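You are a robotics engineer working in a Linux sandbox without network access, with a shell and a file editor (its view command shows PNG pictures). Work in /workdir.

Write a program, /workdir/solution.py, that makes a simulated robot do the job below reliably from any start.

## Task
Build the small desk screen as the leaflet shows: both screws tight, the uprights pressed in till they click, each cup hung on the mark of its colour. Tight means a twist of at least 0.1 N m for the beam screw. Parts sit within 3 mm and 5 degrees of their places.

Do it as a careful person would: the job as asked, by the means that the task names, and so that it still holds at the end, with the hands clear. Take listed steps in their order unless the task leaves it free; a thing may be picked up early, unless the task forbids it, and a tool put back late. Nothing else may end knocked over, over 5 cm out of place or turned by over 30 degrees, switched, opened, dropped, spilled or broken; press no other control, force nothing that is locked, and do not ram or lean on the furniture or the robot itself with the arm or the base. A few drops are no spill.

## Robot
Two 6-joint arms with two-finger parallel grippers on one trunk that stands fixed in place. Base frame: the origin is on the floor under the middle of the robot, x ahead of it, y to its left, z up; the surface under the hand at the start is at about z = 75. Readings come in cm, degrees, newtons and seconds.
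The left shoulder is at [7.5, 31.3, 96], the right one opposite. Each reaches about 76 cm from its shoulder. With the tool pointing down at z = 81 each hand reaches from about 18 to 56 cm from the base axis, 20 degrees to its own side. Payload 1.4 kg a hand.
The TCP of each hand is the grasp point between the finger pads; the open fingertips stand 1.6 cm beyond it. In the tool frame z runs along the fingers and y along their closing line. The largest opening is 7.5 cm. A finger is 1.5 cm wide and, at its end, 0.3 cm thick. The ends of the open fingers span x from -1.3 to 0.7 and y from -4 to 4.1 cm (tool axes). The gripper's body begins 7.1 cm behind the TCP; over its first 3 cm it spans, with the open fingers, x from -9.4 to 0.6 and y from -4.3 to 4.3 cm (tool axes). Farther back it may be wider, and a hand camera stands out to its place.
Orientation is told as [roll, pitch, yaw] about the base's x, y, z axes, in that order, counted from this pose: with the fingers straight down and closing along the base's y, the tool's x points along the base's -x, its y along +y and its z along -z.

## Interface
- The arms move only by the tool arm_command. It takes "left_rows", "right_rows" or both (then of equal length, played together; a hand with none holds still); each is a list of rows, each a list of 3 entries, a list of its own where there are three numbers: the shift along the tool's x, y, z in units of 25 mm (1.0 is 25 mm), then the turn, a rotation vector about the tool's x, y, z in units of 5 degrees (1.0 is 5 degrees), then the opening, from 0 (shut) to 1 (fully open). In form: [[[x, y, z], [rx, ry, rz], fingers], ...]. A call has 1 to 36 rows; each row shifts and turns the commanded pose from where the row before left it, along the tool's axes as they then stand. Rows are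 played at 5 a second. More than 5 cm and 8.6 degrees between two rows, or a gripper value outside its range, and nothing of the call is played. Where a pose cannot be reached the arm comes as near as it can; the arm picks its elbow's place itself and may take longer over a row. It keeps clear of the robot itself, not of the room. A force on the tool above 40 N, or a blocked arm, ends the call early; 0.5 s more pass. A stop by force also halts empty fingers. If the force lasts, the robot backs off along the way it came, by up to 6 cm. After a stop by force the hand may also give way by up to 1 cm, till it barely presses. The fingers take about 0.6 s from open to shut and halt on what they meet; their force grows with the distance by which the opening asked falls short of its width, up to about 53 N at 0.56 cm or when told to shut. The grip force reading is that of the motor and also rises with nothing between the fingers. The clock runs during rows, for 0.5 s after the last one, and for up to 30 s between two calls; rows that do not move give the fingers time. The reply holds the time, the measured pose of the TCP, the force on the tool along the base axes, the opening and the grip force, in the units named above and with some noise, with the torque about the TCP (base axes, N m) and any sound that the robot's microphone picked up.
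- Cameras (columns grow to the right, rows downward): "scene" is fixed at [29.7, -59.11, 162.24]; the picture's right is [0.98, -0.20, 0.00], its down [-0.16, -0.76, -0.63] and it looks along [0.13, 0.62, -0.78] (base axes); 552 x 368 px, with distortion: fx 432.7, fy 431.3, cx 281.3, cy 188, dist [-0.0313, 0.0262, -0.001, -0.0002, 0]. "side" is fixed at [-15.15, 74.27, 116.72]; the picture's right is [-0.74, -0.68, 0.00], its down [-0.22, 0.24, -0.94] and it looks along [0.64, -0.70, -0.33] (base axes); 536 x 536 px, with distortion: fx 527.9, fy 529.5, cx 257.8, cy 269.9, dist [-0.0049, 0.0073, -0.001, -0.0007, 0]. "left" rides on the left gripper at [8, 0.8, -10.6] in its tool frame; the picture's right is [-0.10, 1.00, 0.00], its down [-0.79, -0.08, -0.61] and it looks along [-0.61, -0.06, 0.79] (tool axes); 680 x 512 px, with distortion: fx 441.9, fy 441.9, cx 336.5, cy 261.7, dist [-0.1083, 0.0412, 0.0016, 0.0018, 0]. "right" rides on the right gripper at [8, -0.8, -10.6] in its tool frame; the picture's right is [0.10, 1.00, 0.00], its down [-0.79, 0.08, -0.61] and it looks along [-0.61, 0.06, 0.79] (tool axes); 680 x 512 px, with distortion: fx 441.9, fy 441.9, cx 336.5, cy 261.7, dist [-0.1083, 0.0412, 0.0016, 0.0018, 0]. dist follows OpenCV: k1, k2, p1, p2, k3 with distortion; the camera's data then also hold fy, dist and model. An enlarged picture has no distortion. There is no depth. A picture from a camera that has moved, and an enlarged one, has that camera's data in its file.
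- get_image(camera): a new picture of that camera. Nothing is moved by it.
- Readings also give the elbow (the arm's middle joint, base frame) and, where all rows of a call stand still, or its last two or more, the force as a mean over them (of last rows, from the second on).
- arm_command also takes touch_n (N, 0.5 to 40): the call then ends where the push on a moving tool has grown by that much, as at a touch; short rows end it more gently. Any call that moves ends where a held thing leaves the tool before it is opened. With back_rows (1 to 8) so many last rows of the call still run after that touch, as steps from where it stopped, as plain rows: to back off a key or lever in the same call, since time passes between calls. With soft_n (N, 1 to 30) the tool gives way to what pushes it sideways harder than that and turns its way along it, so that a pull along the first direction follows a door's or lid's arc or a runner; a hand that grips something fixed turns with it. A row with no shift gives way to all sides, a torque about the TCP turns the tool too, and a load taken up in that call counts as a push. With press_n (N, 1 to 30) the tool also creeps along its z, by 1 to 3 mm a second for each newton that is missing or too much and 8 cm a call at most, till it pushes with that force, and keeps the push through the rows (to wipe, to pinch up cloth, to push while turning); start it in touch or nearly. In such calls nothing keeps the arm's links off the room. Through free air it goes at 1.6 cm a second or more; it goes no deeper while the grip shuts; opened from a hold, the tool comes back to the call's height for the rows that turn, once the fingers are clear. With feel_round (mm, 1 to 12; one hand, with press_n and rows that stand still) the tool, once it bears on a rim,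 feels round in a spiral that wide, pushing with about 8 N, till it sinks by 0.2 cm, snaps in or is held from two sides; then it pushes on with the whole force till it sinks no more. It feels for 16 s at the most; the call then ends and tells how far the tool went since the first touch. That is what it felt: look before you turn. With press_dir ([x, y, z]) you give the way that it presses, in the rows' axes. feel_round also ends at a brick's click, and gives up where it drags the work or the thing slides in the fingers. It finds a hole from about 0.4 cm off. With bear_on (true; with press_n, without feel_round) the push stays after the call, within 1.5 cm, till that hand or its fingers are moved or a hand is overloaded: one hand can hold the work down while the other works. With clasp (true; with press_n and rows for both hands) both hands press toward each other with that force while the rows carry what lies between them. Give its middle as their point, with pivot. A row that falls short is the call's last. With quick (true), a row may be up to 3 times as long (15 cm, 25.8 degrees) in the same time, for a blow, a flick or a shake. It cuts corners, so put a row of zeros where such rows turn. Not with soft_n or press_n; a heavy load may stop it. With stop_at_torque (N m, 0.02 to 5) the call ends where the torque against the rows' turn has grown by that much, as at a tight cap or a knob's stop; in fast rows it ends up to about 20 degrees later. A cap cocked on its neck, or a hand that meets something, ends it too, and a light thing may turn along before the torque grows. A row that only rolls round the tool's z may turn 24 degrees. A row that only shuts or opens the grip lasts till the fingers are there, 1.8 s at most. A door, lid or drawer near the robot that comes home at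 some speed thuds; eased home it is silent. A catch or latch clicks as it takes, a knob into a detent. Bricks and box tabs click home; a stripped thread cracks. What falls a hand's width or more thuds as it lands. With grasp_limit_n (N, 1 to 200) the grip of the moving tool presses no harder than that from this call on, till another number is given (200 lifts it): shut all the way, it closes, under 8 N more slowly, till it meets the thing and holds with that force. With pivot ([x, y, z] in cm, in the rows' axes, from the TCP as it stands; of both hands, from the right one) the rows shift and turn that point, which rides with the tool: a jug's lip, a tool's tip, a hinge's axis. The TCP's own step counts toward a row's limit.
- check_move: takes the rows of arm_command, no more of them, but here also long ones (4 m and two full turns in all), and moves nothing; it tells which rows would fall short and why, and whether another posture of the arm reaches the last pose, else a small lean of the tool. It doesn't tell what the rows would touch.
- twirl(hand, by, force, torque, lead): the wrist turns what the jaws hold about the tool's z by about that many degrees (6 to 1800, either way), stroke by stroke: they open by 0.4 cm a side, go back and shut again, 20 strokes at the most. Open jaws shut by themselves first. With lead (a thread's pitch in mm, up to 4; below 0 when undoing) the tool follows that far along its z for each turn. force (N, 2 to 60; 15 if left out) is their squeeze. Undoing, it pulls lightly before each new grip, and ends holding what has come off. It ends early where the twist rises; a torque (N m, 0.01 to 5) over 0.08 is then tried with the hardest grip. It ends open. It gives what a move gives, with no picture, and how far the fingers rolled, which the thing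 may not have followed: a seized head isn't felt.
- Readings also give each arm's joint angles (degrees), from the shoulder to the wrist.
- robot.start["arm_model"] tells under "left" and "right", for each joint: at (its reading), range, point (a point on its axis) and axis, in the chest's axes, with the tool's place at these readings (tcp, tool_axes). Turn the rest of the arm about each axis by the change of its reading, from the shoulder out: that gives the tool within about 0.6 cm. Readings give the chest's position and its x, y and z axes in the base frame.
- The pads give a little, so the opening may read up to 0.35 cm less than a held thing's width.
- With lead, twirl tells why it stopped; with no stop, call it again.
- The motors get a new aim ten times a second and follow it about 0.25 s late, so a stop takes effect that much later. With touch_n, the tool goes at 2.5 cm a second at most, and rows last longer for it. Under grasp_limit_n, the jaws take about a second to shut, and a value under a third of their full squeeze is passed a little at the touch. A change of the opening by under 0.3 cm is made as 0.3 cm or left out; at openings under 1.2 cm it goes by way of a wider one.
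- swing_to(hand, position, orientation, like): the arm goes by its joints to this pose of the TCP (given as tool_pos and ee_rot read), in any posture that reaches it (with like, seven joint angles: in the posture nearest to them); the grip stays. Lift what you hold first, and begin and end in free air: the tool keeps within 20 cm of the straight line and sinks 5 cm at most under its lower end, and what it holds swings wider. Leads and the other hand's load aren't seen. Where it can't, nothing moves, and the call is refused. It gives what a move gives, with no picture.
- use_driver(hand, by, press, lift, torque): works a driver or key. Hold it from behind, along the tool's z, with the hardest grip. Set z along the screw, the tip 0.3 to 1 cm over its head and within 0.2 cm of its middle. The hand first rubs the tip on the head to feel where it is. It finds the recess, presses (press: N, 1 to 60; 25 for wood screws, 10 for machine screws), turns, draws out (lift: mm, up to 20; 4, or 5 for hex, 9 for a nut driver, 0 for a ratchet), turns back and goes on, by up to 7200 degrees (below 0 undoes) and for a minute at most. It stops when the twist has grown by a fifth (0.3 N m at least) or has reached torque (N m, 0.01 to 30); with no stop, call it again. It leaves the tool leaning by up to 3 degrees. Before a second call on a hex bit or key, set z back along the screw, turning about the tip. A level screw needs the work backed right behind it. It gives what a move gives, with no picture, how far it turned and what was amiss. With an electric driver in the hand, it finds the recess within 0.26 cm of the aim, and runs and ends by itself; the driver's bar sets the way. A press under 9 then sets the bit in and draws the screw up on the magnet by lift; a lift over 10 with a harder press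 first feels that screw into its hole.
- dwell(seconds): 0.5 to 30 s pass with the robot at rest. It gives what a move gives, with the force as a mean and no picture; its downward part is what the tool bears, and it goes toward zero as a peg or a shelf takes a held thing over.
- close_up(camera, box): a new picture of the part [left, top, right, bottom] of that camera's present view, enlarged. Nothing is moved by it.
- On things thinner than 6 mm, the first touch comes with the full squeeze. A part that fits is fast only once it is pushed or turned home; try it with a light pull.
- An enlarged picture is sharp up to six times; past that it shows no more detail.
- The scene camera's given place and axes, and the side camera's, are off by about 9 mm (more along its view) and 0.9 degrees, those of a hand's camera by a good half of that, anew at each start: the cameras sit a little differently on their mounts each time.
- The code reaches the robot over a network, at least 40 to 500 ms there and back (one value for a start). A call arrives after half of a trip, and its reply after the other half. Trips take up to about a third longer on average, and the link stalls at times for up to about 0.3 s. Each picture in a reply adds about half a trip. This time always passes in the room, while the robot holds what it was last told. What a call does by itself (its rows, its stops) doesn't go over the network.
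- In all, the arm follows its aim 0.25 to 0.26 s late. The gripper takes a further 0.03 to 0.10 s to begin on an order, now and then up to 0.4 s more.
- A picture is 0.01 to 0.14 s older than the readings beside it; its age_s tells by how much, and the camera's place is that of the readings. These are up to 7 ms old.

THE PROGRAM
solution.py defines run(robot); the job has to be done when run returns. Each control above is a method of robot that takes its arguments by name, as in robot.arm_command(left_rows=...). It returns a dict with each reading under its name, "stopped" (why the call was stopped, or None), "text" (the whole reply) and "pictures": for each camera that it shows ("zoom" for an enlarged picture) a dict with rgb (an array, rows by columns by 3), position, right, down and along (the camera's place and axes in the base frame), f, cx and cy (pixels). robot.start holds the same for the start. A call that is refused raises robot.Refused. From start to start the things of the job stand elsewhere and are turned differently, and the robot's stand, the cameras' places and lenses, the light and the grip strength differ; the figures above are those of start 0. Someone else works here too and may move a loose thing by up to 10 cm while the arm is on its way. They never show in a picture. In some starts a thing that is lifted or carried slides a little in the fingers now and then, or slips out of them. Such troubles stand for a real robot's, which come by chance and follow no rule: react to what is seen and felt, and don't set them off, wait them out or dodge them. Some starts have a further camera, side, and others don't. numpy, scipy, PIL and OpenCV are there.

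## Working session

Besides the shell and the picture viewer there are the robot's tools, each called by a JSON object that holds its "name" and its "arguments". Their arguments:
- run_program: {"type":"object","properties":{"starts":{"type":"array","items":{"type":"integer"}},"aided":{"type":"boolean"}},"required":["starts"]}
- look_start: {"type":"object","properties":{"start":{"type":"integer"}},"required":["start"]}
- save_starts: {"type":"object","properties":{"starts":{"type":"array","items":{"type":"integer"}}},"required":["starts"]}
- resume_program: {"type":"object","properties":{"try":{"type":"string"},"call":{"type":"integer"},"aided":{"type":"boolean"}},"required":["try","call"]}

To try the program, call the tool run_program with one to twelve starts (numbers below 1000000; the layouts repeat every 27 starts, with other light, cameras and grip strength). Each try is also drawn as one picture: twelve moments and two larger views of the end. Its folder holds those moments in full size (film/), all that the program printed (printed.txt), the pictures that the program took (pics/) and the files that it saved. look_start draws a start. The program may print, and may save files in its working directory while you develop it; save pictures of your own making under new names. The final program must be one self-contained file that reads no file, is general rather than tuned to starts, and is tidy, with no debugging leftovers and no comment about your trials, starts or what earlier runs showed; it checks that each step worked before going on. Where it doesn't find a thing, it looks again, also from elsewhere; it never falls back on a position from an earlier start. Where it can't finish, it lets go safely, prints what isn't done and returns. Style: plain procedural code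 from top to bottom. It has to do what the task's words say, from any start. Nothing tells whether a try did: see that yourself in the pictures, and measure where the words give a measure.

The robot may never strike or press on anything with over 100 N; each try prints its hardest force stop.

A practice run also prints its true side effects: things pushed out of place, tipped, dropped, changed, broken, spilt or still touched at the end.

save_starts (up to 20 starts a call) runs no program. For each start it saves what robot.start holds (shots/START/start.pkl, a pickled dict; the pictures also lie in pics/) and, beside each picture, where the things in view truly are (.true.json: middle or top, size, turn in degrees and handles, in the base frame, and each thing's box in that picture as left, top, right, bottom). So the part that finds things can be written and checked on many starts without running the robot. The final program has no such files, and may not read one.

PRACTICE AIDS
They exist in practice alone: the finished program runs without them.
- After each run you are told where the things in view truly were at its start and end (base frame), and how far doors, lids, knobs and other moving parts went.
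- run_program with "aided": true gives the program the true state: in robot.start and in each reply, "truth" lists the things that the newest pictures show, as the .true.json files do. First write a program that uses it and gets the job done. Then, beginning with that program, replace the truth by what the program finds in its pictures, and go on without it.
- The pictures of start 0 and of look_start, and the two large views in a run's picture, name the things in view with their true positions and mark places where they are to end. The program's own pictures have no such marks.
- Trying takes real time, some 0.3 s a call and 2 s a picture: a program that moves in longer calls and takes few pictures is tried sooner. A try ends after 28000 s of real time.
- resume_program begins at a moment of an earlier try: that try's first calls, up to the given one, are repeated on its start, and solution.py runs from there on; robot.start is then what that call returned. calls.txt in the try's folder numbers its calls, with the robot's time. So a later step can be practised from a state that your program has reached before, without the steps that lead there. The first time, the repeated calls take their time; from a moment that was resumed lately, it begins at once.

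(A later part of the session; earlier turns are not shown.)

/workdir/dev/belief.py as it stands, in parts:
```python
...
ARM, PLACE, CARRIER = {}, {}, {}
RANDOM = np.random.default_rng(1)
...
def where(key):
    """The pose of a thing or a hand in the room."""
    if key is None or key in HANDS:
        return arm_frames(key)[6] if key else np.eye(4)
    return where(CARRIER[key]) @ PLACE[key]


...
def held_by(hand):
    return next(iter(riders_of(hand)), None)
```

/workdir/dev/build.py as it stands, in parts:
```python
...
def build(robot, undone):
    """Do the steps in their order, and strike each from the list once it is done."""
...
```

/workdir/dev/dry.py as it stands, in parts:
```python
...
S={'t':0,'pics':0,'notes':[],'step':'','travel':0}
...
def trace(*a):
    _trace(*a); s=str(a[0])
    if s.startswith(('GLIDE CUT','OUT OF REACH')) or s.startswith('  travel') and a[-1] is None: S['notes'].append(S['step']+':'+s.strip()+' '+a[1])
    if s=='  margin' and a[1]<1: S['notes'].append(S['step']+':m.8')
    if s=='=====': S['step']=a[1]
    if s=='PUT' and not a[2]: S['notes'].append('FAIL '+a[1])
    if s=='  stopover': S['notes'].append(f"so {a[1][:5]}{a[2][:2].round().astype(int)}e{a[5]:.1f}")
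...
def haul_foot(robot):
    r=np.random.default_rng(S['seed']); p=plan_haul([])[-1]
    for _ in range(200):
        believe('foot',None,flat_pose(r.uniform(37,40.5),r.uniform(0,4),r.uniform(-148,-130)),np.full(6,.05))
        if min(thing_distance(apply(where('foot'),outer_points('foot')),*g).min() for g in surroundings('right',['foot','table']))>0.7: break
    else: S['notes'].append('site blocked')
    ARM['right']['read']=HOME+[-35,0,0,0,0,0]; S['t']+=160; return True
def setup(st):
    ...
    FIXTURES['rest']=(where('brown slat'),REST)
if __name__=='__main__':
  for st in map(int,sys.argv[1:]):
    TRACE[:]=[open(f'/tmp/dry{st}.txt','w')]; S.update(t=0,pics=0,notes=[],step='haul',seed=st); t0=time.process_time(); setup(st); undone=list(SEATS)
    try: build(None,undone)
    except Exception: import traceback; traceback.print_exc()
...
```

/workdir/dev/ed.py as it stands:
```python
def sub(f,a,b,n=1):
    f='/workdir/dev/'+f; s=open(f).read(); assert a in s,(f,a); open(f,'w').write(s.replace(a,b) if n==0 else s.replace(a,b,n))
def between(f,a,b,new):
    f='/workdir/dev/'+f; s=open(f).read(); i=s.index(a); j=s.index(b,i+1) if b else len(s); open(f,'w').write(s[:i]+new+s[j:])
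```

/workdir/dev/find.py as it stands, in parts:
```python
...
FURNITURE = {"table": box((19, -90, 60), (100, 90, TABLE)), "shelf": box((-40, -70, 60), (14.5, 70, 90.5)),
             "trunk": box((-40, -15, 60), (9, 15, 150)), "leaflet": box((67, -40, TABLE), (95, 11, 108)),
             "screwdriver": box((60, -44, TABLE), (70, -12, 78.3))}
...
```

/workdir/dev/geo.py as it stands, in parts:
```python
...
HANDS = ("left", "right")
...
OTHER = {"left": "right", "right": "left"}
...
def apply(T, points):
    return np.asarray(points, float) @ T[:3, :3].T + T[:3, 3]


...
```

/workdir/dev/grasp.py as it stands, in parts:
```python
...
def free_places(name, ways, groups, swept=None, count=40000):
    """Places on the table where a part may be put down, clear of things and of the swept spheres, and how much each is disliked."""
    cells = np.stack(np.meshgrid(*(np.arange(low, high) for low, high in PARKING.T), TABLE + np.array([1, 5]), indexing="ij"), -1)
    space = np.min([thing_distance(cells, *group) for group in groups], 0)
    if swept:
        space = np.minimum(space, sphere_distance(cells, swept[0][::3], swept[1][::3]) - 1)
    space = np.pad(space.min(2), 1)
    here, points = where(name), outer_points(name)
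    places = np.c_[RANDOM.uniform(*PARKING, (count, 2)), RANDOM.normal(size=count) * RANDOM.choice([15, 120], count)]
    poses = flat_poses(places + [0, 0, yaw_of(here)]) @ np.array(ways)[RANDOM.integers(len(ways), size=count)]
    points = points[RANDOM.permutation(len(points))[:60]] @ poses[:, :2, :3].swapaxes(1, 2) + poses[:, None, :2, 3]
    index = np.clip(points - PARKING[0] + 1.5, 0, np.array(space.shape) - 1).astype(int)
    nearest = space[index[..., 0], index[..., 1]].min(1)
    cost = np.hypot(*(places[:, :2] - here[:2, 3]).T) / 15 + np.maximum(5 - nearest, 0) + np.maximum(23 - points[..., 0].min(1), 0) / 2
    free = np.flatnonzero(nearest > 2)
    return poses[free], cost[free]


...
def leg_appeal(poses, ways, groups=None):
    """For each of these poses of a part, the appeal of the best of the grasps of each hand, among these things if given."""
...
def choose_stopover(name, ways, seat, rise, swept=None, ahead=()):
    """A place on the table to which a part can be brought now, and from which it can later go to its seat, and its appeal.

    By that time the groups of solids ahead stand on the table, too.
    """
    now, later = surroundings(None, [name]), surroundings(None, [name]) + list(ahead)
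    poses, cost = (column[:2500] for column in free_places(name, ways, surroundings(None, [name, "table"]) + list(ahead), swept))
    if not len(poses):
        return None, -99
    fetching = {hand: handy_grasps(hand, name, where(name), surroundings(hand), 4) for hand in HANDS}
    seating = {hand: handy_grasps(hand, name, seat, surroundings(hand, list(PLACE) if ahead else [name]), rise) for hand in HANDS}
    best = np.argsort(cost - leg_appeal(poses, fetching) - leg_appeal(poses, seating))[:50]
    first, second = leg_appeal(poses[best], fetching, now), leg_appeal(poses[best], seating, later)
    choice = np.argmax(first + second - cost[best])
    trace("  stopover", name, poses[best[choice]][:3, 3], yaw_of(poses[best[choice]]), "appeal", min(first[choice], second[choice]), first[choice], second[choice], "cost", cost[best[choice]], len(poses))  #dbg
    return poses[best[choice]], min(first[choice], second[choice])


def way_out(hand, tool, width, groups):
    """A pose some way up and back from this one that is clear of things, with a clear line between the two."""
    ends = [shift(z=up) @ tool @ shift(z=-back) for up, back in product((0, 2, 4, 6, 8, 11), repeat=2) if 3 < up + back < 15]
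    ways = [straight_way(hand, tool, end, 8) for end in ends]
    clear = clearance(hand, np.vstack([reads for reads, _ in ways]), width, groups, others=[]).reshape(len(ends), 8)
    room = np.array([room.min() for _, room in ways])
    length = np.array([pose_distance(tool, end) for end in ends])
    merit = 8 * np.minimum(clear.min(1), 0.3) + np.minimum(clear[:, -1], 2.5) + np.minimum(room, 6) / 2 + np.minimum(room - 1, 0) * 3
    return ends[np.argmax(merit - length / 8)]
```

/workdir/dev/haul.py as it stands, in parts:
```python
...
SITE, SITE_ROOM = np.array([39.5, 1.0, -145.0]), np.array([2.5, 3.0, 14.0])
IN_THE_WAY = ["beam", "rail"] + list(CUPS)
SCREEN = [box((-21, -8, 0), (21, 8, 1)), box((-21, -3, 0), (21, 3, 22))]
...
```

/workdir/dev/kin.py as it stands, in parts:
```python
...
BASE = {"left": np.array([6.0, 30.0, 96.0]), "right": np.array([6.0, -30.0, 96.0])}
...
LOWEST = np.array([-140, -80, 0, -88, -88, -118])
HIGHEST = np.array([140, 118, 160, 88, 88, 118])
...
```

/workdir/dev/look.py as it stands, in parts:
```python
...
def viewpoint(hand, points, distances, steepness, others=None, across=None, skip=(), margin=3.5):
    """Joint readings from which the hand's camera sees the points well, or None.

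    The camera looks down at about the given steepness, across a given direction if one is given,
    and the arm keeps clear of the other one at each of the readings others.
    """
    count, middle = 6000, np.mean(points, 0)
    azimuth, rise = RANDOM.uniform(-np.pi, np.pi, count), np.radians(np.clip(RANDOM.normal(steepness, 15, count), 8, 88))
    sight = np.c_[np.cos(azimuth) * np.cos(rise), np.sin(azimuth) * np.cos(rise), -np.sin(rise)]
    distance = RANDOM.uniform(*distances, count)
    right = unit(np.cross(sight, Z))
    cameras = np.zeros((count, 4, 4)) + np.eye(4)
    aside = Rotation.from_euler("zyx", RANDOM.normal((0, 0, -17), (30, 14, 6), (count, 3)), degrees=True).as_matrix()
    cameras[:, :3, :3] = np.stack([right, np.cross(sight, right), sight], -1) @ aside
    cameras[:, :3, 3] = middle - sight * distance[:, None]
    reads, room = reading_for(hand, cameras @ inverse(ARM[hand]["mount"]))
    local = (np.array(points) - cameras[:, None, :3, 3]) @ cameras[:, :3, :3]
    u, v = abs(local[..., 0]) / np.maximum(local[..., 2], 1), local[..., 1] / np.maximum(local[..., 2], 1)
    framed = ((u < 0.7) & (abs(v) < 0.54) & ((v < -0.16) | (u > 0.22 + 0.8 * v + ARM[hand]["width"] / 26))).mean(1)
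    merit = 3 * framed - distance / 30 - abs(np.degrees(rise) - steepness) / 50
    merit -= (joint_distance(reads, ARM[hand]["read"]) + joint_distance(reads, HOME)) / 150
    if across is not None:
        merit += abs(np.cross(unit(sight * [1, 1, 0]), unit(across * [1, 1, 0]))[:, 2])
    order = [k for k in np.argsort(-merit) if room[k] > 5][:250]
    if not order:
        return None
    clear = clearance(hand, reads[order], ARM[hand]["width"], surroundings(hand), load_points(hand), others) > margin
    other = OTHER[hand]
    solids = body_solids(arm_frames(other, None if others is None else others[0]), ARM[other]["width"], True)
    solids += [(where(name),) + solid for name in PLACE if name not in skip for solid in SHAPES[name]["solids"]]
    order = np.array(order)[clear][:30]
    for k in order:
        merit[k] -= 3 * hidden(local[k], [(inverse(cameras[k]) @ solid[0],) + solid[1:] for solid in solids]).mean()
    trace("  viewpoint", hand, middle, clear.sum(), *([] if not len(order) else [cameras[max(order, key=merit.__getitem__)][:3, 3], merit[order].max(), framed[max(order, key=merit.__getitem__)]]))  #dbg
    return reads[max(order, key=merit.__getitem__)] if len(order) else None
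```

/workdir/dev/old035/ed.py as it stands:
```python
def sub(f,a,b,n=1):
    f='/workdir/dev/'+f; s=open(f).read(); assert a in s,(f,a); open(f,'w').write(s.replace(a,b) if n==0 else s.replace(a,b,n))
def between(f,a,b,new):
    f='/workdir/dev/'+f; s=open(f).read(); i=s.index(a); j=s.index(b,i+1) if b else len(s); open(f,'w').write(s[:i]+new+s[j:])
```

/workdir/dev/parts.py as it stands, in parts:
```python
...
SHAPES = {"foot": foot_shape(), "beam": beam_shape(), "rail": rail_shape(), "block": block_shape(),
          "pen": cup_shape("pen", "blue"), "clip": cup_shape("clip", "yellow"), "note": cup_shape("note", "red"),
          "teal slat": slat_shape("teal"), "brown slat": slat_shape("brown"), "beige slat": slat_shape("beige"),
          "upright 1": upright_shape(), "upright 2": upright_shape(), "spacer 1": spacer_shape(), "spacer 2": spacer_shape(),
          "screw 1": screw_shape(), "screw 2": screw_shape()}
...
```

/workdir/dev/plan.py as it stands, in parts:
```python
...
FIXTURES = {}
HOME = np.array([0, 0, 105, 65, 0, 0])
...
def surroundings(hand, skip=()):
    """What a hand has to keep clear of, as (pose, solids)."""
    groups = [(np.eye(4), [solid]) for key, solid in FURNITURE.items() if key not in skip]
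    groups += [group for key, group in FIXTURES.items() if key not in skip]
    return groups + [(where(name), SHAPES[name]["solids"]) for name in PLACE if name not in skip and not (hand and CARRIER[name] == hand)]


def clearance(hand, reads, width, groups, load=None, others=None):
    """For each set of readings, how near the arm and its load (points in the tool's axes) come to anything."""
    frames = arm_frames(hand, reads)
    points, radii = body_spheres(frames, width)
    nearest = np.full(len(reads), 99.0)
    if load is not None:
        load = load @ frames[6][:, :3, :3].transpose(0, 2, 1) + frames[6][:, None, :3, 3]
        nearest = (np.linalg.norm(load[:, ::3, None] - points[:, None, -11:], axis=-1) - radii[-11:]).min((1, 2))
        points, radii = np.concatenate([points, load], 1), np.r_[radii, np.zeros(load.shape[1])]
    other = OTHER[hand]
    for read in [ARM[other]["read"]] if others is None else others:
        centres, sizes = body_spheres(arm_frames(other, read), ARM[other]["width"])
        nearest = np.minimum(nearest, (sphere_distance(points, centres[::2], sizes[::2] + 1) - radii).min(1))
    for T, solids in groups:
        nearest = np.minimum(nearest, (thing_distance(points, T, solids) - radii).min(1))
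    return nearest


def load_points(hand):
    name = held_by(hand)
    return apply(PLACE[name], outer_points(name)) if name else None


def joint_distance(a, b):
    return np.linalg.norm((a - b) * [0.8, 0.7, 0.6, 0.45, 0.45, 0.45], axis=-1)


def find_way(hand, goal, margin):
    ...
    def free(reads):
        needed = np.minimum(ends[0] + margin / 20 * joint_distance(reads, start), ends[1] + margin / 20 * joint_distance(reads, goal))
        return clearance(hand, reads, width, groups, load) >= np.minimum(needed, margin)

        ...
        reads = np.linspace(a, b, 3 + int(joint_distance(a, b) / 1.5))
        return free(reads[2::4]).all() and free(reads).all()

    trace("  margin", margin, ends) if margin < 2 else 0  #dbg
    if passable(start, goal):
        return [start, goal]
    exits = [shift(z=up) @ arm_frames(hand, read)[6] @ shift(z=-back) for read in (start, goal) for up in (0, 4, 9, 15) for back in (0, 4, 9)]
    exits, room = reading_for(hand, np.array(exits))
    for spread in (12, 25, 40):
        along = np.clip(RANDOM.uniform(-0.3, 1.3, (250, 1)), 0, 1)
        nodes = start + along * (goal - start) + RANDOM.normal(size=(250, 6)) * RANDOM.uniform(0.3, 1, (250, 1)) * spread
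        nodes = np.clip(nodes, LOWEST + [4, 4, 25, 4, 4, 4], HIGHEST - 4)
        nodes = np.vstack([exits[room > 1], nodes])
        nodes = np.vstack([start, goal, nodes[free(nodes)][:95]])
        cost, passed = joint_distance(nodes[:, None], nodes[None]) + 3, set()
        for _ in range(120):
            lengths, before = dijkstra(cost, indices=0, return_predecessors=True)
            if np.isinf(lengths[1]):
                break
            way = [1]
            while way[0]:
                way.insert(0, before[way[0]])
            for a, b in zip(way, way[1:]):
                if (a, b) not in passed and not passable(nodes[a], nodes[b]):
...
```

```bash
cd /workdir/dev; cat >> dry.py <<'EOF'
EOF
python3 - <<'EOF'
import ed
ed.sub('dry.py',"if __name__=='__main__':","""def top(label=''):
    im=np.full((560,400,3),255,np.uint8); P=lambda p:(int((p[0]-10)*4.5),int((66-p[1])*4.5))
    for k,(lo,hi,_) in FURNITURE.items(): cv2.rectangle(im,P(lo),P(hi),(180,180,180))
    for n,(T,sol) in [(n,(where(n),SHAPES[n]['solids'])) for n in PLACE]+list(FIXTURES.items()):
        for lo,hi,_ in sol:
            c=apply(T,[(x,y,z) for x in(lo[0],hi[0]) for y in(lo[1],hi[1]) for z in (lo[2],hi[2])]); cv2.polylines(im,[cv2.convexHull(np.array([P(p) for p in c]))],True,(200,0,0))
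        cv2.putText(im,n[:5],P(T[:3,3]),0,0.35,(0,0,255))
    for h in HANDS: cv2.circle(im,P(BASE[h]+[5,0,0]),4,(0,150,0),-1)
    cv2.putText(im,label,(5,12),0,0.45,(0,0,0)); return im
def checkpoint(tag):
    if tag in('survey','haul','done_upright 2'): cv2.imwrite(f"/tmp/top{S['seed']}_{tag[:4]}.png",top(f"{S['seed']} {tag}")); pickle.dump((ARM,PLACE,CARRIER,FIXTURES),open(f"/tmp/st{S['seed']}_{tag[:4]}.pkl",'wb'))
def load(st,tag):
    setup(st)
    for d,v in zip((ARM,PLACE,CARRIER,FIXTURES),pickle.load(open(f"/tmp/st{st}_{tag}.pkl",'rb'))): d.clear(); d.update(v)
if __name__=='__main__':""")
ed.sub('dry.py',"try: build(None,undone)","try: build(None,undone)")
EOF
cat > t31.py <<'EOF'
from dry import *
ims=[]
for st in range(20):
    setup(st); ims.append(top(str(st)))
g=np.vstack([np.hstack(ims[i:i+5]) for i in (0,5)]); cv2.imwrite('/tmp/g.png',g)
EOF
python3 t31.py; grep -v "track\|   look\|there" /tmp/dry5.txt | grep -A8 "===== brown" | cut -c1-170; grep -v "track\|   look\|there" /tmp/dry5.txt | sed -n '3,22p' | cut -c1-170;
```

```text
===== brown slat
  grasp left brown slat appeal -43.39 5.89 -2.36 at [6.00 0.00 3.20] lean 25.00 1.20
  grasp right brown slat appeal -103.12 8.00 -31.73 at [6.00 0.00 3.13] lean 40.00 1.20
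  stopover brown slat [25.47 23.04 75.00] -83.66 appeal -2.80 7.67 -2.80 cost 0.84 1463
  grasp left brown slat appeal 8.00 8.00 8.00 at [0.00 0.00 3.05] lean 0.00 1.20
  grasp right brown slat appeal 2.33 8.00 8.00 at [6.00 0.00 3.13] lean 40.00 1.20
  travel left [-9.19 16.10 117.62 46.35 -0.24 -76.81] corners 3
  gripped brown slat 1.10 1.20 [0.00 -0.00 0.00 0.00 0.00 -0.00]
  in hand brown slat [0.00 0.00 0.00 0.00 -0.00 -0.00] 1.10
  stopover beam [42.17 53.20 75.00] 171.71 appeal 6.67 6.67 8.00 cost 4.23 140
  grasp left beam appeal 6.67 8.00 8.00 at [0.00 0.00 2.15] lean 20.00 4.00
  grasp right beam appeal -4668.80 -10.03 -2314.90 at [2.00 0.00 2.14] lean 30.00 4.00
  travel left [-46.02 63.84 39.89 60.82 -14.23 -41.02] corners 3
  gripped beam 3.90 4.00 [0.00 -0.00 0.00 0.00 0.00 -0.00]
  in hand beam [0.00 0.00 0.00 0.00 -0.00 -0.00] 3.90
  margin 1.50 [1.96 2.82]
  margin 0.80 [1.96 2.82]
  travel left [34.06 37.35 95.94 31.48 -12.82 -40.73] corners None
  margin 1.50 [1.96 2.82]
  margin 0.80 [1.96 2.82]
  travel left [34.06 37.35 95.94 31.48 -12.82 -40.73] corners None
  margin 1.50 [1.96 2.82]
  margin 0.80 [1.96 2.82]
  travel left [34.06 37.35 95.94 31.48 -12.82 -40.73] corners None
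  travel left [-59.50 32.89 103.18 26.49 -11.76 -31.67] corners 3
TOUCH left -0.72
TOUCH left -0.66
TOUCH left -0.73
  stopover rail [46.60 -48.49 75.00] 178.41 appeal 6.66 8.00 6.66 cost 3.46 244
```

View /tmp/g.png

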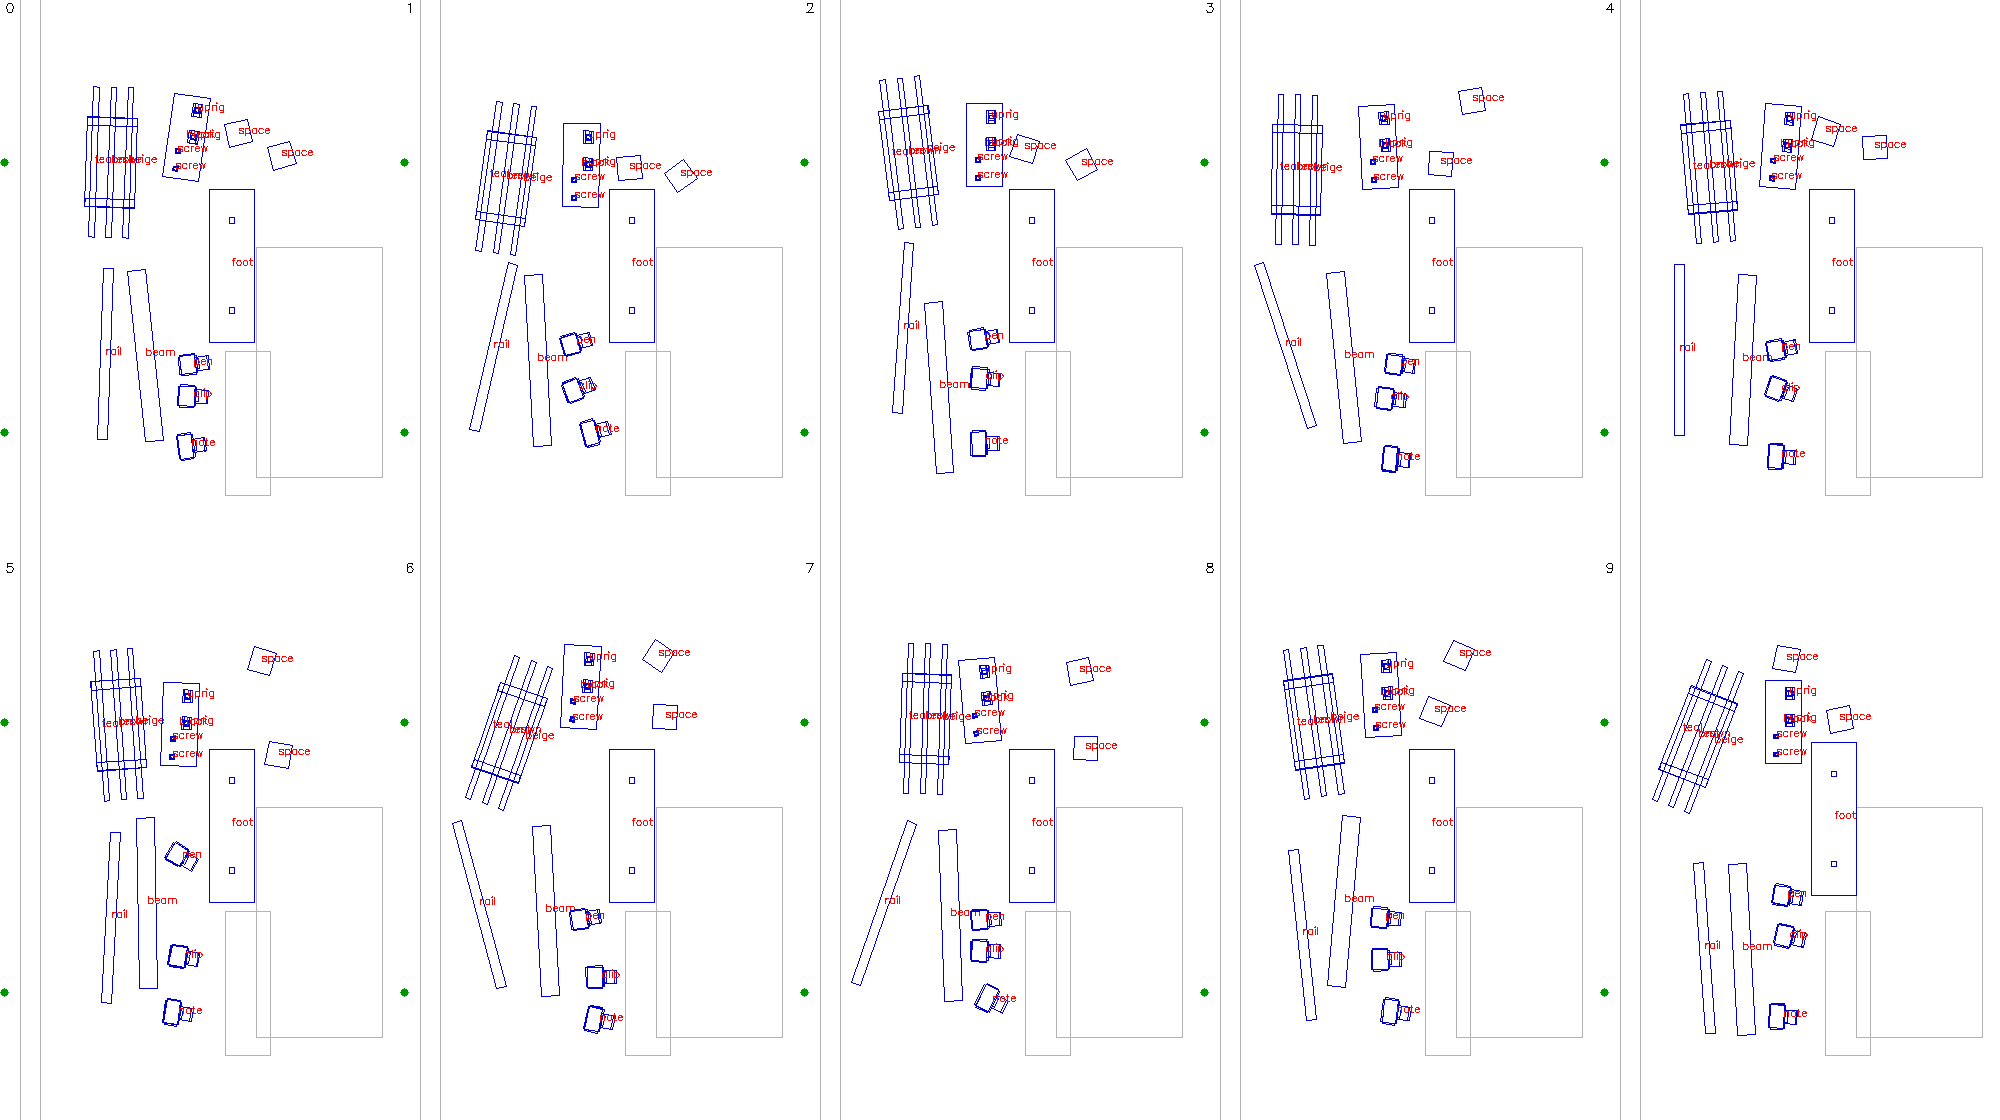

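```bash
cd /workdir/dev; grep -v "track\|   look\|there" /tmp/dry5.txt | grep -A14 "===== spacer 1" | cut -c1-170; grep -v "track\|   look\|there" /tmp/dry1.txt | grep -A12 "===== upright 2" | cut -c1-170; grep -v "   look\|there" /tmp/dry1.txt | grep -A32 "===== note" | cut -c1-130
```

```text
===== spacer 1
  grasp left spacer 1 appeal 4.67 8.00 8.00 at [0.51 0.09 2.79] lean 40.00 5.20
  grasp right spacer 1 appeal -3357.76 -1658.39 8.00 at [0.43 1.18 2.85] lean 55.00 5.20
  travel left [14.87 69.02 39.36 33.19 -13.85 -17.21] corners 3
  gripped spacer 1 5.10 5.20 [0.00 -0.00 0.00 0.00 0.00 -0.00]
  in hand spacer 1 [-0.00 -0.00 0.00 -0.00 0.00 0.00] 5.10
  travel left [-35.75 44.25 75.80 57.20 39.42 86.15] corners 4
  viewpoint right [47.33 9.83 80.10] 0
  viewpoint right [47.33 9.83 80.10] 0
  watch left spacer 1 (1.00 1.00) [0.00 -0.00 6.00 -0.00 -0.00 0.00] sd [1.12 1.57 0.53 3.29 3.21 1.82]
  watch left spacer 1 (1.00 1.00) [-0.02 0.08 4.24 -0.00 -0.00 0.00] sd [1.12 1.57 0.53 3.29 3.22 1.82]
  watch left spacer 1 (1.00 1.00) [-0.02 0.08 3.60 -0.00 -0.00 0.00] sd [1.12 1.58 0.53 3.29 3.22 1.82]
ENTER spacer 1 0 4.00 [3.60] [-0.02 0.08 3.60 -0.00 -0.00 0.00]
LOWER [0.00 -0.00 2.10 -0.00 -0.00 0.00]
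LOWER [0.00 -0.00 0.60 -0.00 -0.00 0.00]
===== upright 2
  grasp left upright 2 appeal 5.60 8.00 8.00 at [0.00 0.00 7.00] lean 20.00 2.05
  grasp right upright 2 appeal -1590.48 -776.04 -30.15 at [0.00 0.00 7.00] lean 60.00 2.05
  margin 1.50 [3.46 0.49]
  margin 0.80 [3.46 0.49]
  travel left [-7.09 47.39 64.94 69.83 20.02 -83.53] corners None
PUT upright 2 False ()
  grasp left upright 2 appeal 5.60 8.00 8.00 at [0.00 0.00 7.00] lean 20.00 2.05
  grasp right upright 2 appeal -1590.48 -776.04 -30.15 at [0.00 0.00 7.00] lean 60.00 2.05
  margin 1.50 [3.46 0.49]
  margin 0.80 [3.46 0.49]
  travel left [-7.09 47.39 64.94 69.83 20.02 -83.53] corners 3
  gripped upright 2 1.95 2.05 [-0.00 -0.00 0.00 0.00 0.00 0.00]
===== note
  grasp left note appeal -488.11 -225.30 -40.54 at [0.00 -3.01 5.20] lean 50.00 0.28
  grasp right note appeal 4.82 6.32 7.30 at [0.00 -3.01 5.20] lean 10.00 0.28
  travel left [35.00 0.00 105.00 65.00 0.00 0.00] corners 2
  travel right [0.43 42.73 71.50 68.38 9.16 105.81] corners 2
  gripped note 0.18 0.28 [-0.00 0.00 0.00 -0.00 -0.00 0.00]
  in hand note [0.00 0.00 0.00 0.00 -0.00 0.00] 0.18
  travel right [57.32 27.05 69.72 73.33 -3.56 -22.54] corners 3
TOUCH right -0.57
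  viewpoint left [30.80 -3.12 97.09] 12 [37.04 24.01 104.04] 1.76 1.00
  travel left [2.62 33.68 124.62 81.88 -82.93 66.21] corners 2
  watch right note (1.00 1.00 1.00) [0.00 -2.00 2.20 0.00 -0.00 -0.00] sd [0.42 0.34 0.26 1.97 2.23 1.60]
  watch left note (1.00 1.00 1.00) [0.00 -2.00 2.20 0.00 -0.00 -0.00] sd [0.42 0.34 0.26 1.97 2.23 1.60]
TOUCH right -0.47
  watch right note (1.00 1.00 1.00) [0.01 0.00 1.80 0.00 -0.00 -0.00] sd [0.42 0.34 0.25 1.97 2.23 1.61]
  watch left note (1.00 1.00 1.00) [0.01 0.00 1.80 0.00 -0.00 -0.00] sd [0.42 0.34 0.25 1.97 2.23 1.61]
  watch right note (1.00 1.00 1.00) [0.01 0.00 1.10 0.00 -0.00 -0.00] sd [0.42 0.34 0.25 1.97 2.23 1.61]
  watch left note (1.00 1.00 1.00) [0.01 0.00 1.10 0.00 -0.00 -0.00] sd [0.42 0.34 0.25 1.97 2.23 1.61]
ENTER note 0 1.50 [1.10] [0.01 0.00 1.10 0.00 -0.00 -0.00]
LOWER [0.00 0.00 0.40 0.00 -0.00 -0.00]
  watch right note (1.00 1.00 1.00) [0.00 0.00 0.40 0.00 -0.00 -0.00] sd [0.43 0.35 0.27 1.98 2.27 1.62]
  watch left note (1.00 1.00 1.00) [0.00 0.00 0.40 0.00 -0.00 -0.00] sd [0.43 0.35 0.27 1.98 2.27 1.62]
  watch right note (1.00 1.00 1.00) [0.00 0.00 0.05 0.00 -0.00 -0.00] sd [0.43 0.35 0.27 1.98 2.27 1.63]
  watch left note (1.00 1.00 1.00) [0.00 0.00 0.05 0.00 -0.00 -0.00] sd [0.43 0.35 0.27 1.98 2.27 1.63]
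  travel left [35.00 0.00 105.00 65.00 0.00 0.00] corners 2
  travel right [-35.00 0.00 105.00 65.00 0.00 0.00] corners 3
  viewpoint left [30.80 -3.12 95.80] 75 [28.54 19.33 115.20] 0.73 1.00
  travel left [-1.89 10.81 107.68 72.62 -61.06 53.78] corners 2
  watch left note (1.00 1.00 1.00) [0.00 -0.00 0.01 -0.00 0.00 0.00] sd [0.25 0.14 0.25 1.32 0.95 0.94]
CHECK note [0.00 -0.00 0.01 -0.00 0.00 0.00] [0.00 0.00 0.01]
PUT note True ()
```

```bash
cd /workdir/dev; python3 - <<'EOF'
import ed
ed.between('plan.py','    for spread in (12, 25, 40):','        for _ in range(120)','''    for spread in (10, 18, 35):
        nodes = start + np.clip(RANDOM.uniform(-0.3, 1.3, (250, 1)), 0, 1) * (goal - start)
        nodes[::2, 1:5] += RANDOM.uniform(0.2, 1.1, (125, 1)) * (HOME - nodes[::2])[:, 1:5]
        nodes += RANDOM.normal(size=(250, 6)) * RANDOM.uniform(0.3, 1, (250, 1)) * spread
        nodes = np.vstack([exits[room > 1], np.clip(nodes, LOWEST + [4, 4, 25, 4, 4, 4], HIGHEST - 4)])
        nodes = np.vstack([start, goal, nodes[free(nodes)][:95]])
        cost, passed = joint_distance(nodes[:, None], nodes[None]) + 3, set()
        for end in (0, 1):
            steps = nodes[end] + np.minimum(np.array([2, 5, 9])[:, None] / cost[end], 1)[..., None] * (nodes - nodes[end])
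            blocked = ~free(steps.reshape(-1, 6)).reshape(3, -1).all(0)
            cost[end, blocked] = cost[blocked, end] = np.inf
''')
ed.sub('plan.py','for _ in range(120)','for _ in range(200)')
ed.sub('grasp.py','''np.minimum(clear[:, -1], 2.5) +''','''1.5 * np.minimum(clear[:, -1], 2.2) +''')
ed.sub('grasp.py','''length / 8)''','''length / 10)''')
ed.sub('grasp.py','''here[:2, 3]).T) / 15''','''here[:2, 3]).T) / 30''')
ed.sub('grasp.py','''    best = np.argsort(cost - leg_appeal(poses, fetching) - leg_appeal(poses, seating))[:50]''','''    best = np.argsort(cost + RANDOM.uniform(0, 5, len(cost)) - leg_appeal(poses, fetching) - leg_appeal(poses, seating))[:100]''')
ed.between('look.py','    order = [k for k in np.argsort(-merit)','    other = OTHER[hand]','''    ranked, order = np.array([k for k in np.argsort(-merit) if room[k] > 5]), []
    for first in range(0, min(len(ranked), 1200), 150):
        if len(order) < 20:
            some = ranked[first:first + 150]
            order += list(some[clearance(hand, reads[some], ARM[hand]["width"], surroundings(hand), load_points(hand), others) > margin])
''')
ed.sub('look.py','''    order = np.array(order)[clear][:30]
    for k in order:''','''    order = order[:30]
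    for k in order:''')
ed.sub('look.py','clear.sum(), ','len(order), ')
ed.sub('look.py','''if len(order) else None''','''if order else None''')
ed.sub('look.py','count, middle = 6000','count, middle = 10000')
ed.sub('haul.py','IN_THE_WAY = ["beam", "rail"]','IN_THE_WAY = ["rail", "beam"]')
ed.sub('dry.py',"    if s=='=====':","    if s=='  viewpoint' and len(a)>5 and a[5]<0.3 and held_by(OTHER[a[1]]): S['notes'].append(f\"{S['step']}:view {a[5]:.1f}\")\n    if s=='=====':")
EOF
export OMP_NUM_THREADS=1; (python3 dry.py 1 2 3 4 > /tmp/a.txt 2>&1 &  python3 dry.py 5 6 7 8 > /tmp/b.txt 2>&1; wait); cat /tmp/a.txt /tmp/b.txt
```

```text
1 ok [] t2053 pics444 cpu98 site [38.8  3.8] -145 | so rail[ 42 -47]e6.4 so beam[ 39 -31]e7.7 so pen[ 32 -38]e5.0 screw 1:view -1.7 so uprig[55 53]e-56.3 [up1 l1] upright 1:relocate foot FAIL upright 1 so brown[39 -9]e5.2 so beige[44 -6]e6.3 so teal [ 37 -11]e6.3 so pen[ 36 -21]e6.5 note:touch right -0.6 note:touch right -0.5
2 ok [] t1988 pics435 cpu72 site [37.9  1.2] -133 | so rail[ 42 -48]e6.3 so beam[ 39 -38]e7.7 so pen[ 39 -20]e6.0 screw 1:view -1.8 so brown[49  1]e6.6 so beige[50  1]e6.6 so teal [43 -5]e6.6
3 ok [] t2049 pics440 cpu96 site [37.3  1. ] -134 | so rail[ 40 -38]e6.7 so beam[43 54]e6.3 so pen[ 38 -25]e6.0 spacer 1:view 0.2 so brown[39 -9]e6.7 so beige[50  3]e6.7 so teal [50  2]e6.7 so pen[ 41 -24]e5.5
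4 ok [] t2030 pics440 cpu78 site [40.3  2. ] -130 | so rail[ 43 -45]e6.7 so beam[45 52]e-6.5 [bem l-6] so pen[ 37 -26]e6.0 screw 1:view -3.6 so brown[26 15]e4.3 brown slat:touch right -0.4 [brt r-2] so beige[27 12]e6.3 beige slat:touch right -0.4 so teal [27 15]e6.0 so pen[ 38 -27]e5.5
5 ok [] t1984 pics427 cpu94 site [39.8  3.2] -139 | so rail[ 37 -36]e6.7 so beam[42 54]e6.7 so pen[23 17]e6.5 spacer 1:no watcher so uprig[56 53]e-55.7 so brown[47 -2]e5.2 so beige[49 -1]e6.3 so teal [42 -6]e6.3
6 ok [] t1969 pics427 cpu120 site [38.9  1.4] -141 | so rail[ 38 -36]e6.7 so beam[43 55]e5.7 haul:m.8 haul:travel left so pen[ 42 -22]e5.5 spacer 1:no watcher so brown[42 -9]e5.5 so beige[34 10]e6.3 so teal [38 12]e6.3
7 ok [] t2009 pics432 cpu96 site [37.8  1.2] -132 | so rail[ 39 -37]e6.3 so beam[43 55]e2.7 so pen[ 37 -25]e6.0 so space[57 18]e2.7 spacer 1:no watcher so space[53 -8]e3.8 upright 1:view -1.3 so brown[29 21]e2.3 so beige[30 21]e6.3 so teal [30 22]e6.0 so pen[ 39 -22]e6.0
8 ok [] t2004 pics435 cpu105 site [38.1  3.9] -142 | so rail[ 38 -39]e6.7 so beam[45 57]e6.7 so pen[ 39 -21]e6.0 spacer 1:view -1.3 so uprig[64 16]e-52.8 so brown[47 -4]e5.3 so beige[ 37 -11]e6.3 so teal [ 39 -10]e6.3 note:touch right -0.6 note:touch right -0.5
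```

```bash
cd /workdir/dev; ls; wc -l geo.py shapes.py see.py kin.py parts.py belief.py find.py move.py plan.py look.py survey.py grasp.py handle.py haul.py mate.py screw.py build.py; cat devrun.py; cat mk.py; cat x1.py
```

```text
belief.py
build.py
cal1.py
cal2.py
cal3.py
cal4.py
cal5.py
cal6.py
cal7.py
cal8.py
cal9.py
devlib.py
devrun.py
dry.py
e1.py
ed.py
find.py
fing.pkl
geo.py
grasp.py
handle.py
haul.py
kin.pkl
kin.py
lay.py
look.py
map.py
mate.py
mk.py
mont.py
move.py
off.py
offl.py
old
old035
ortho.py
parts.py
plan.py
screw.py
see.py
shapes.py
survey.py
t1.py
t10.py
t11.py
t12.py
t13.py
t14.py
t15.py
t16.py
t17.py
t18.py
t19.py
t2.py
t20.py
t21.py
t22.py
t23.py
t24.py
t3.py
t30.py
t31.py
t4.py
t5.py
t6.py
t7.py
t8.py
t9.py
trace0.py
tv
x1.py
x2.py
   106 geo.py
    93 shapes.py
   195 see.py
   107 kin.py
   128 parts.py
   188 belief.py
   231 find.py
   148 move.py
   132 plan.py
    67 look.py
   109 survey.py
   159 grasp.py
   174 handle.py
   110 haul.py
   184 mate.py
    94 screw.py
   140 build.py
  2365 total
from build import *
import pickle,time as _time,os,copy,traceback
DEV={'n':0,'t':0,'truth':{},'views':[],'pic':None,'draw':True,'log':[]}
KIND={'screen foot':('foot',2.4),'round spacer':('spacer',1.5),'short beam':('beam',1.2),'felt slat':('slat',2.2),'top rail':('rail',0.7),'grooved upright':('upright',6.75),'beam screw':('screw',-0.8),'fittings block':('block',1.1),'pen cup':('pen',4.4),'clip cup':('clip',2.7),'note cup':('note',3.4)}
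class Proxy:
    def __init__(s,r): s.r=r; s.start=r.start; s.Refused=r.Refused
    def __getattr__(s,n):
        def f(**k):
            DEV['n']+=1
            r=getattr(s.r,n)(**k); DEV['t']=r.get('time',DEV['t'])
            if r.get('truth'): DEV['truth']=r['truth']
            if r.get('pictures'): DEV['pic']=(DEV['n'],{kk:v for kk,v in list(r['pictures'].values())[0].items() if kk!='rgb'})
            extra=[l for l in r['text'].split('\n') if not l.startswith(('stops so far','time','left_','right_','chest','left joints','right joints','truth'))]
            if extra and n not in('get_image','close_up'): trace('REPLY',DEV['n'],n,' | '.join(extra)[:600])
            DEV['reply']=r
            DEV['log'].append((DEV['n'],n,{a:b for a,b in k.items() if 'rows' not in a},{a:b for a,b in r.items() if a not in('pictures','text','truth')},{h:ARM[h].get('aim') for h in ARM}))
            return r
        return f
def keep_view(hand): DEV['views'].append((hand,{h:(ARM[h]['read'].copy(),ARM[h]['width']) for h in HANDS},DEV['pic']))
def overlay(hand,view):
    im=view['smooth']; im=(255*(np.clip(im/np.percentile(im,99.5),0,1))**0.7).astype(np.uint8)[...,::-1].copy()
    Ci=inverse(camera_pose(hand))
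    for name in PLACE:
        T=Ci@where(name); e=visible_edges(view,SHAPES[name],T,[],spacing=7)
        if len(e['local'])==0: continue
        e=visible_edges(view,SHAPES[name],T,solids_in_view(hand,[name]),spacing=7)
        if len(e['local'])==0: continue
        at,n,_,_=edge_pixels(view,e,T); off,there,_=find_edges(view,at,n,2)
        for p,ok in zip(at,there&(abs(off)<1.3)): cv2.circle(im,(int(p[0]*8),int(p[1]*8)),7,(0,255,0) if ok else (0,0,255),-1,cv2.LINE_AA,3)
    return im
def show(hand,views):
    trace('  SHOW',DEV['n']-len(views)+1,hand,len(views),'t',DEV['t'])
    if DEV['draw']:
        for i,v in enumerate(views): cv2.imwrite(f"ov_{DEV['n']-len(views)+1+i:04d}_{hand}.jpg",overlay(hand,v))
def against_truth(things=None):
    things=things or DEV['truth']; things=things.get('things',things) if isinstance(things,dict) else things
    out=[]
    for name in PLACE:
        T=where(name); best=None
        for t in things:
            if t['name'] in KIND and KIND[t['name']][0] in name.split():
                d=apply(T,(0,0,KIND[t['name']][1]))-t['centre']
                if best is None or np.linalg.norm(d)<np.linalg.norm(best[0]): best=(d,wrap(yaw_of(T)-t['yaw'],SHAPES[name]['period'] or 1e-3),t['tilt'])
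        if best: out.append((name,)+best)
    return out
STATE=['ARM','PLACE','CARRIER','FIXTURES','NOTES']
def checkpoint(tag):
    trace('CHECKPOINT',tag,'call',DEV['n'],'t',DEV['t'],'cpu',_time.process_time())
    pickle.dump(({k:globals()[k] for k in STATE if k in globals()},COVER,DEV['n']),open(f'cp_{tag}.pkl','wb'))
def restore(path):
    st,cov,DEV['n']=pickle.load(open(path,'rb')); COVER[:]=cov
    for k,v in st.items():
        if k in STATE: globals()[k].clear(); globals()[k].update(v)
    for h in ARM: ARM[h].setdefault('lost',False); ARM[h].setdefault('dropped',False); ARM[h].setdefault('held',0)
def harness(robot,body):
    TRACE.append(open('trace.txt','w')); robot=Proxy(robot); cv2.setNumThreads(1)
    try: body(robot)
    except Exception: trace(traceback.format_exc()); print(traceback.format_exc()[-700:])
    finally:
        pickle.dump((DEV['views'],DEV['log']),open('log.pkl','wb')); trace('END calls',DEV['n'],'t',DEV['t'],'cpu',_time.process_time())
def truth_list():
    t=DEV['truth']; return t.get('things',t) if isinstance(t,dict) else t
def final_truth(robot):
    things={}
    for cam in ('scene','left','right'):
        robot.get_image(camera=cam)
        for t in truth_list(): things[(t['name'],tuple(t['centre']))]=t
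    foot=[t for t in things.values() if t['name']=='screen foot']
    if foot:
        F=flat_pose(*foot[0]['centre'][:2],foot[0]['yaw'])
        trace('FINAL',[(t['name'].split()[0],apply(inverse(F),t['centre']),t['tilt']) for t in things.values() if t['name'] in KIND and t['centre'][2]>77.25 and t is not foot[0]])
def screws_truth():
    return [(x['centre'][2],x['yaw']) for x in truth_list() if x['name']=='beam screw' and x['centre'][2]>79]
import sys,re
MODS='geo shapes see kin parts belief find move plan look survey grasp handle haul mate screw build'.split()
args=sys.argv[1:]
final='--final' in args
args=[a for a in args if a!='--final']
out=''
for f in ([] if final else ['trace0'])+MODS+args:
    s=open('/workdir/dev/'+f+'.py').read()
    s=re.sub(r'(?m)^from \w+ import \*\n','',s)
    if final: s=re.sub(r'(?m)^.*#dbg\n','',s)
    out+=('\n\n' if out else '')+s
open('/workdir/solution.py','w').write(out)
def body(robot):
    job(robot); final_truth(robot)
def run(robot): harness(robot,body)
```

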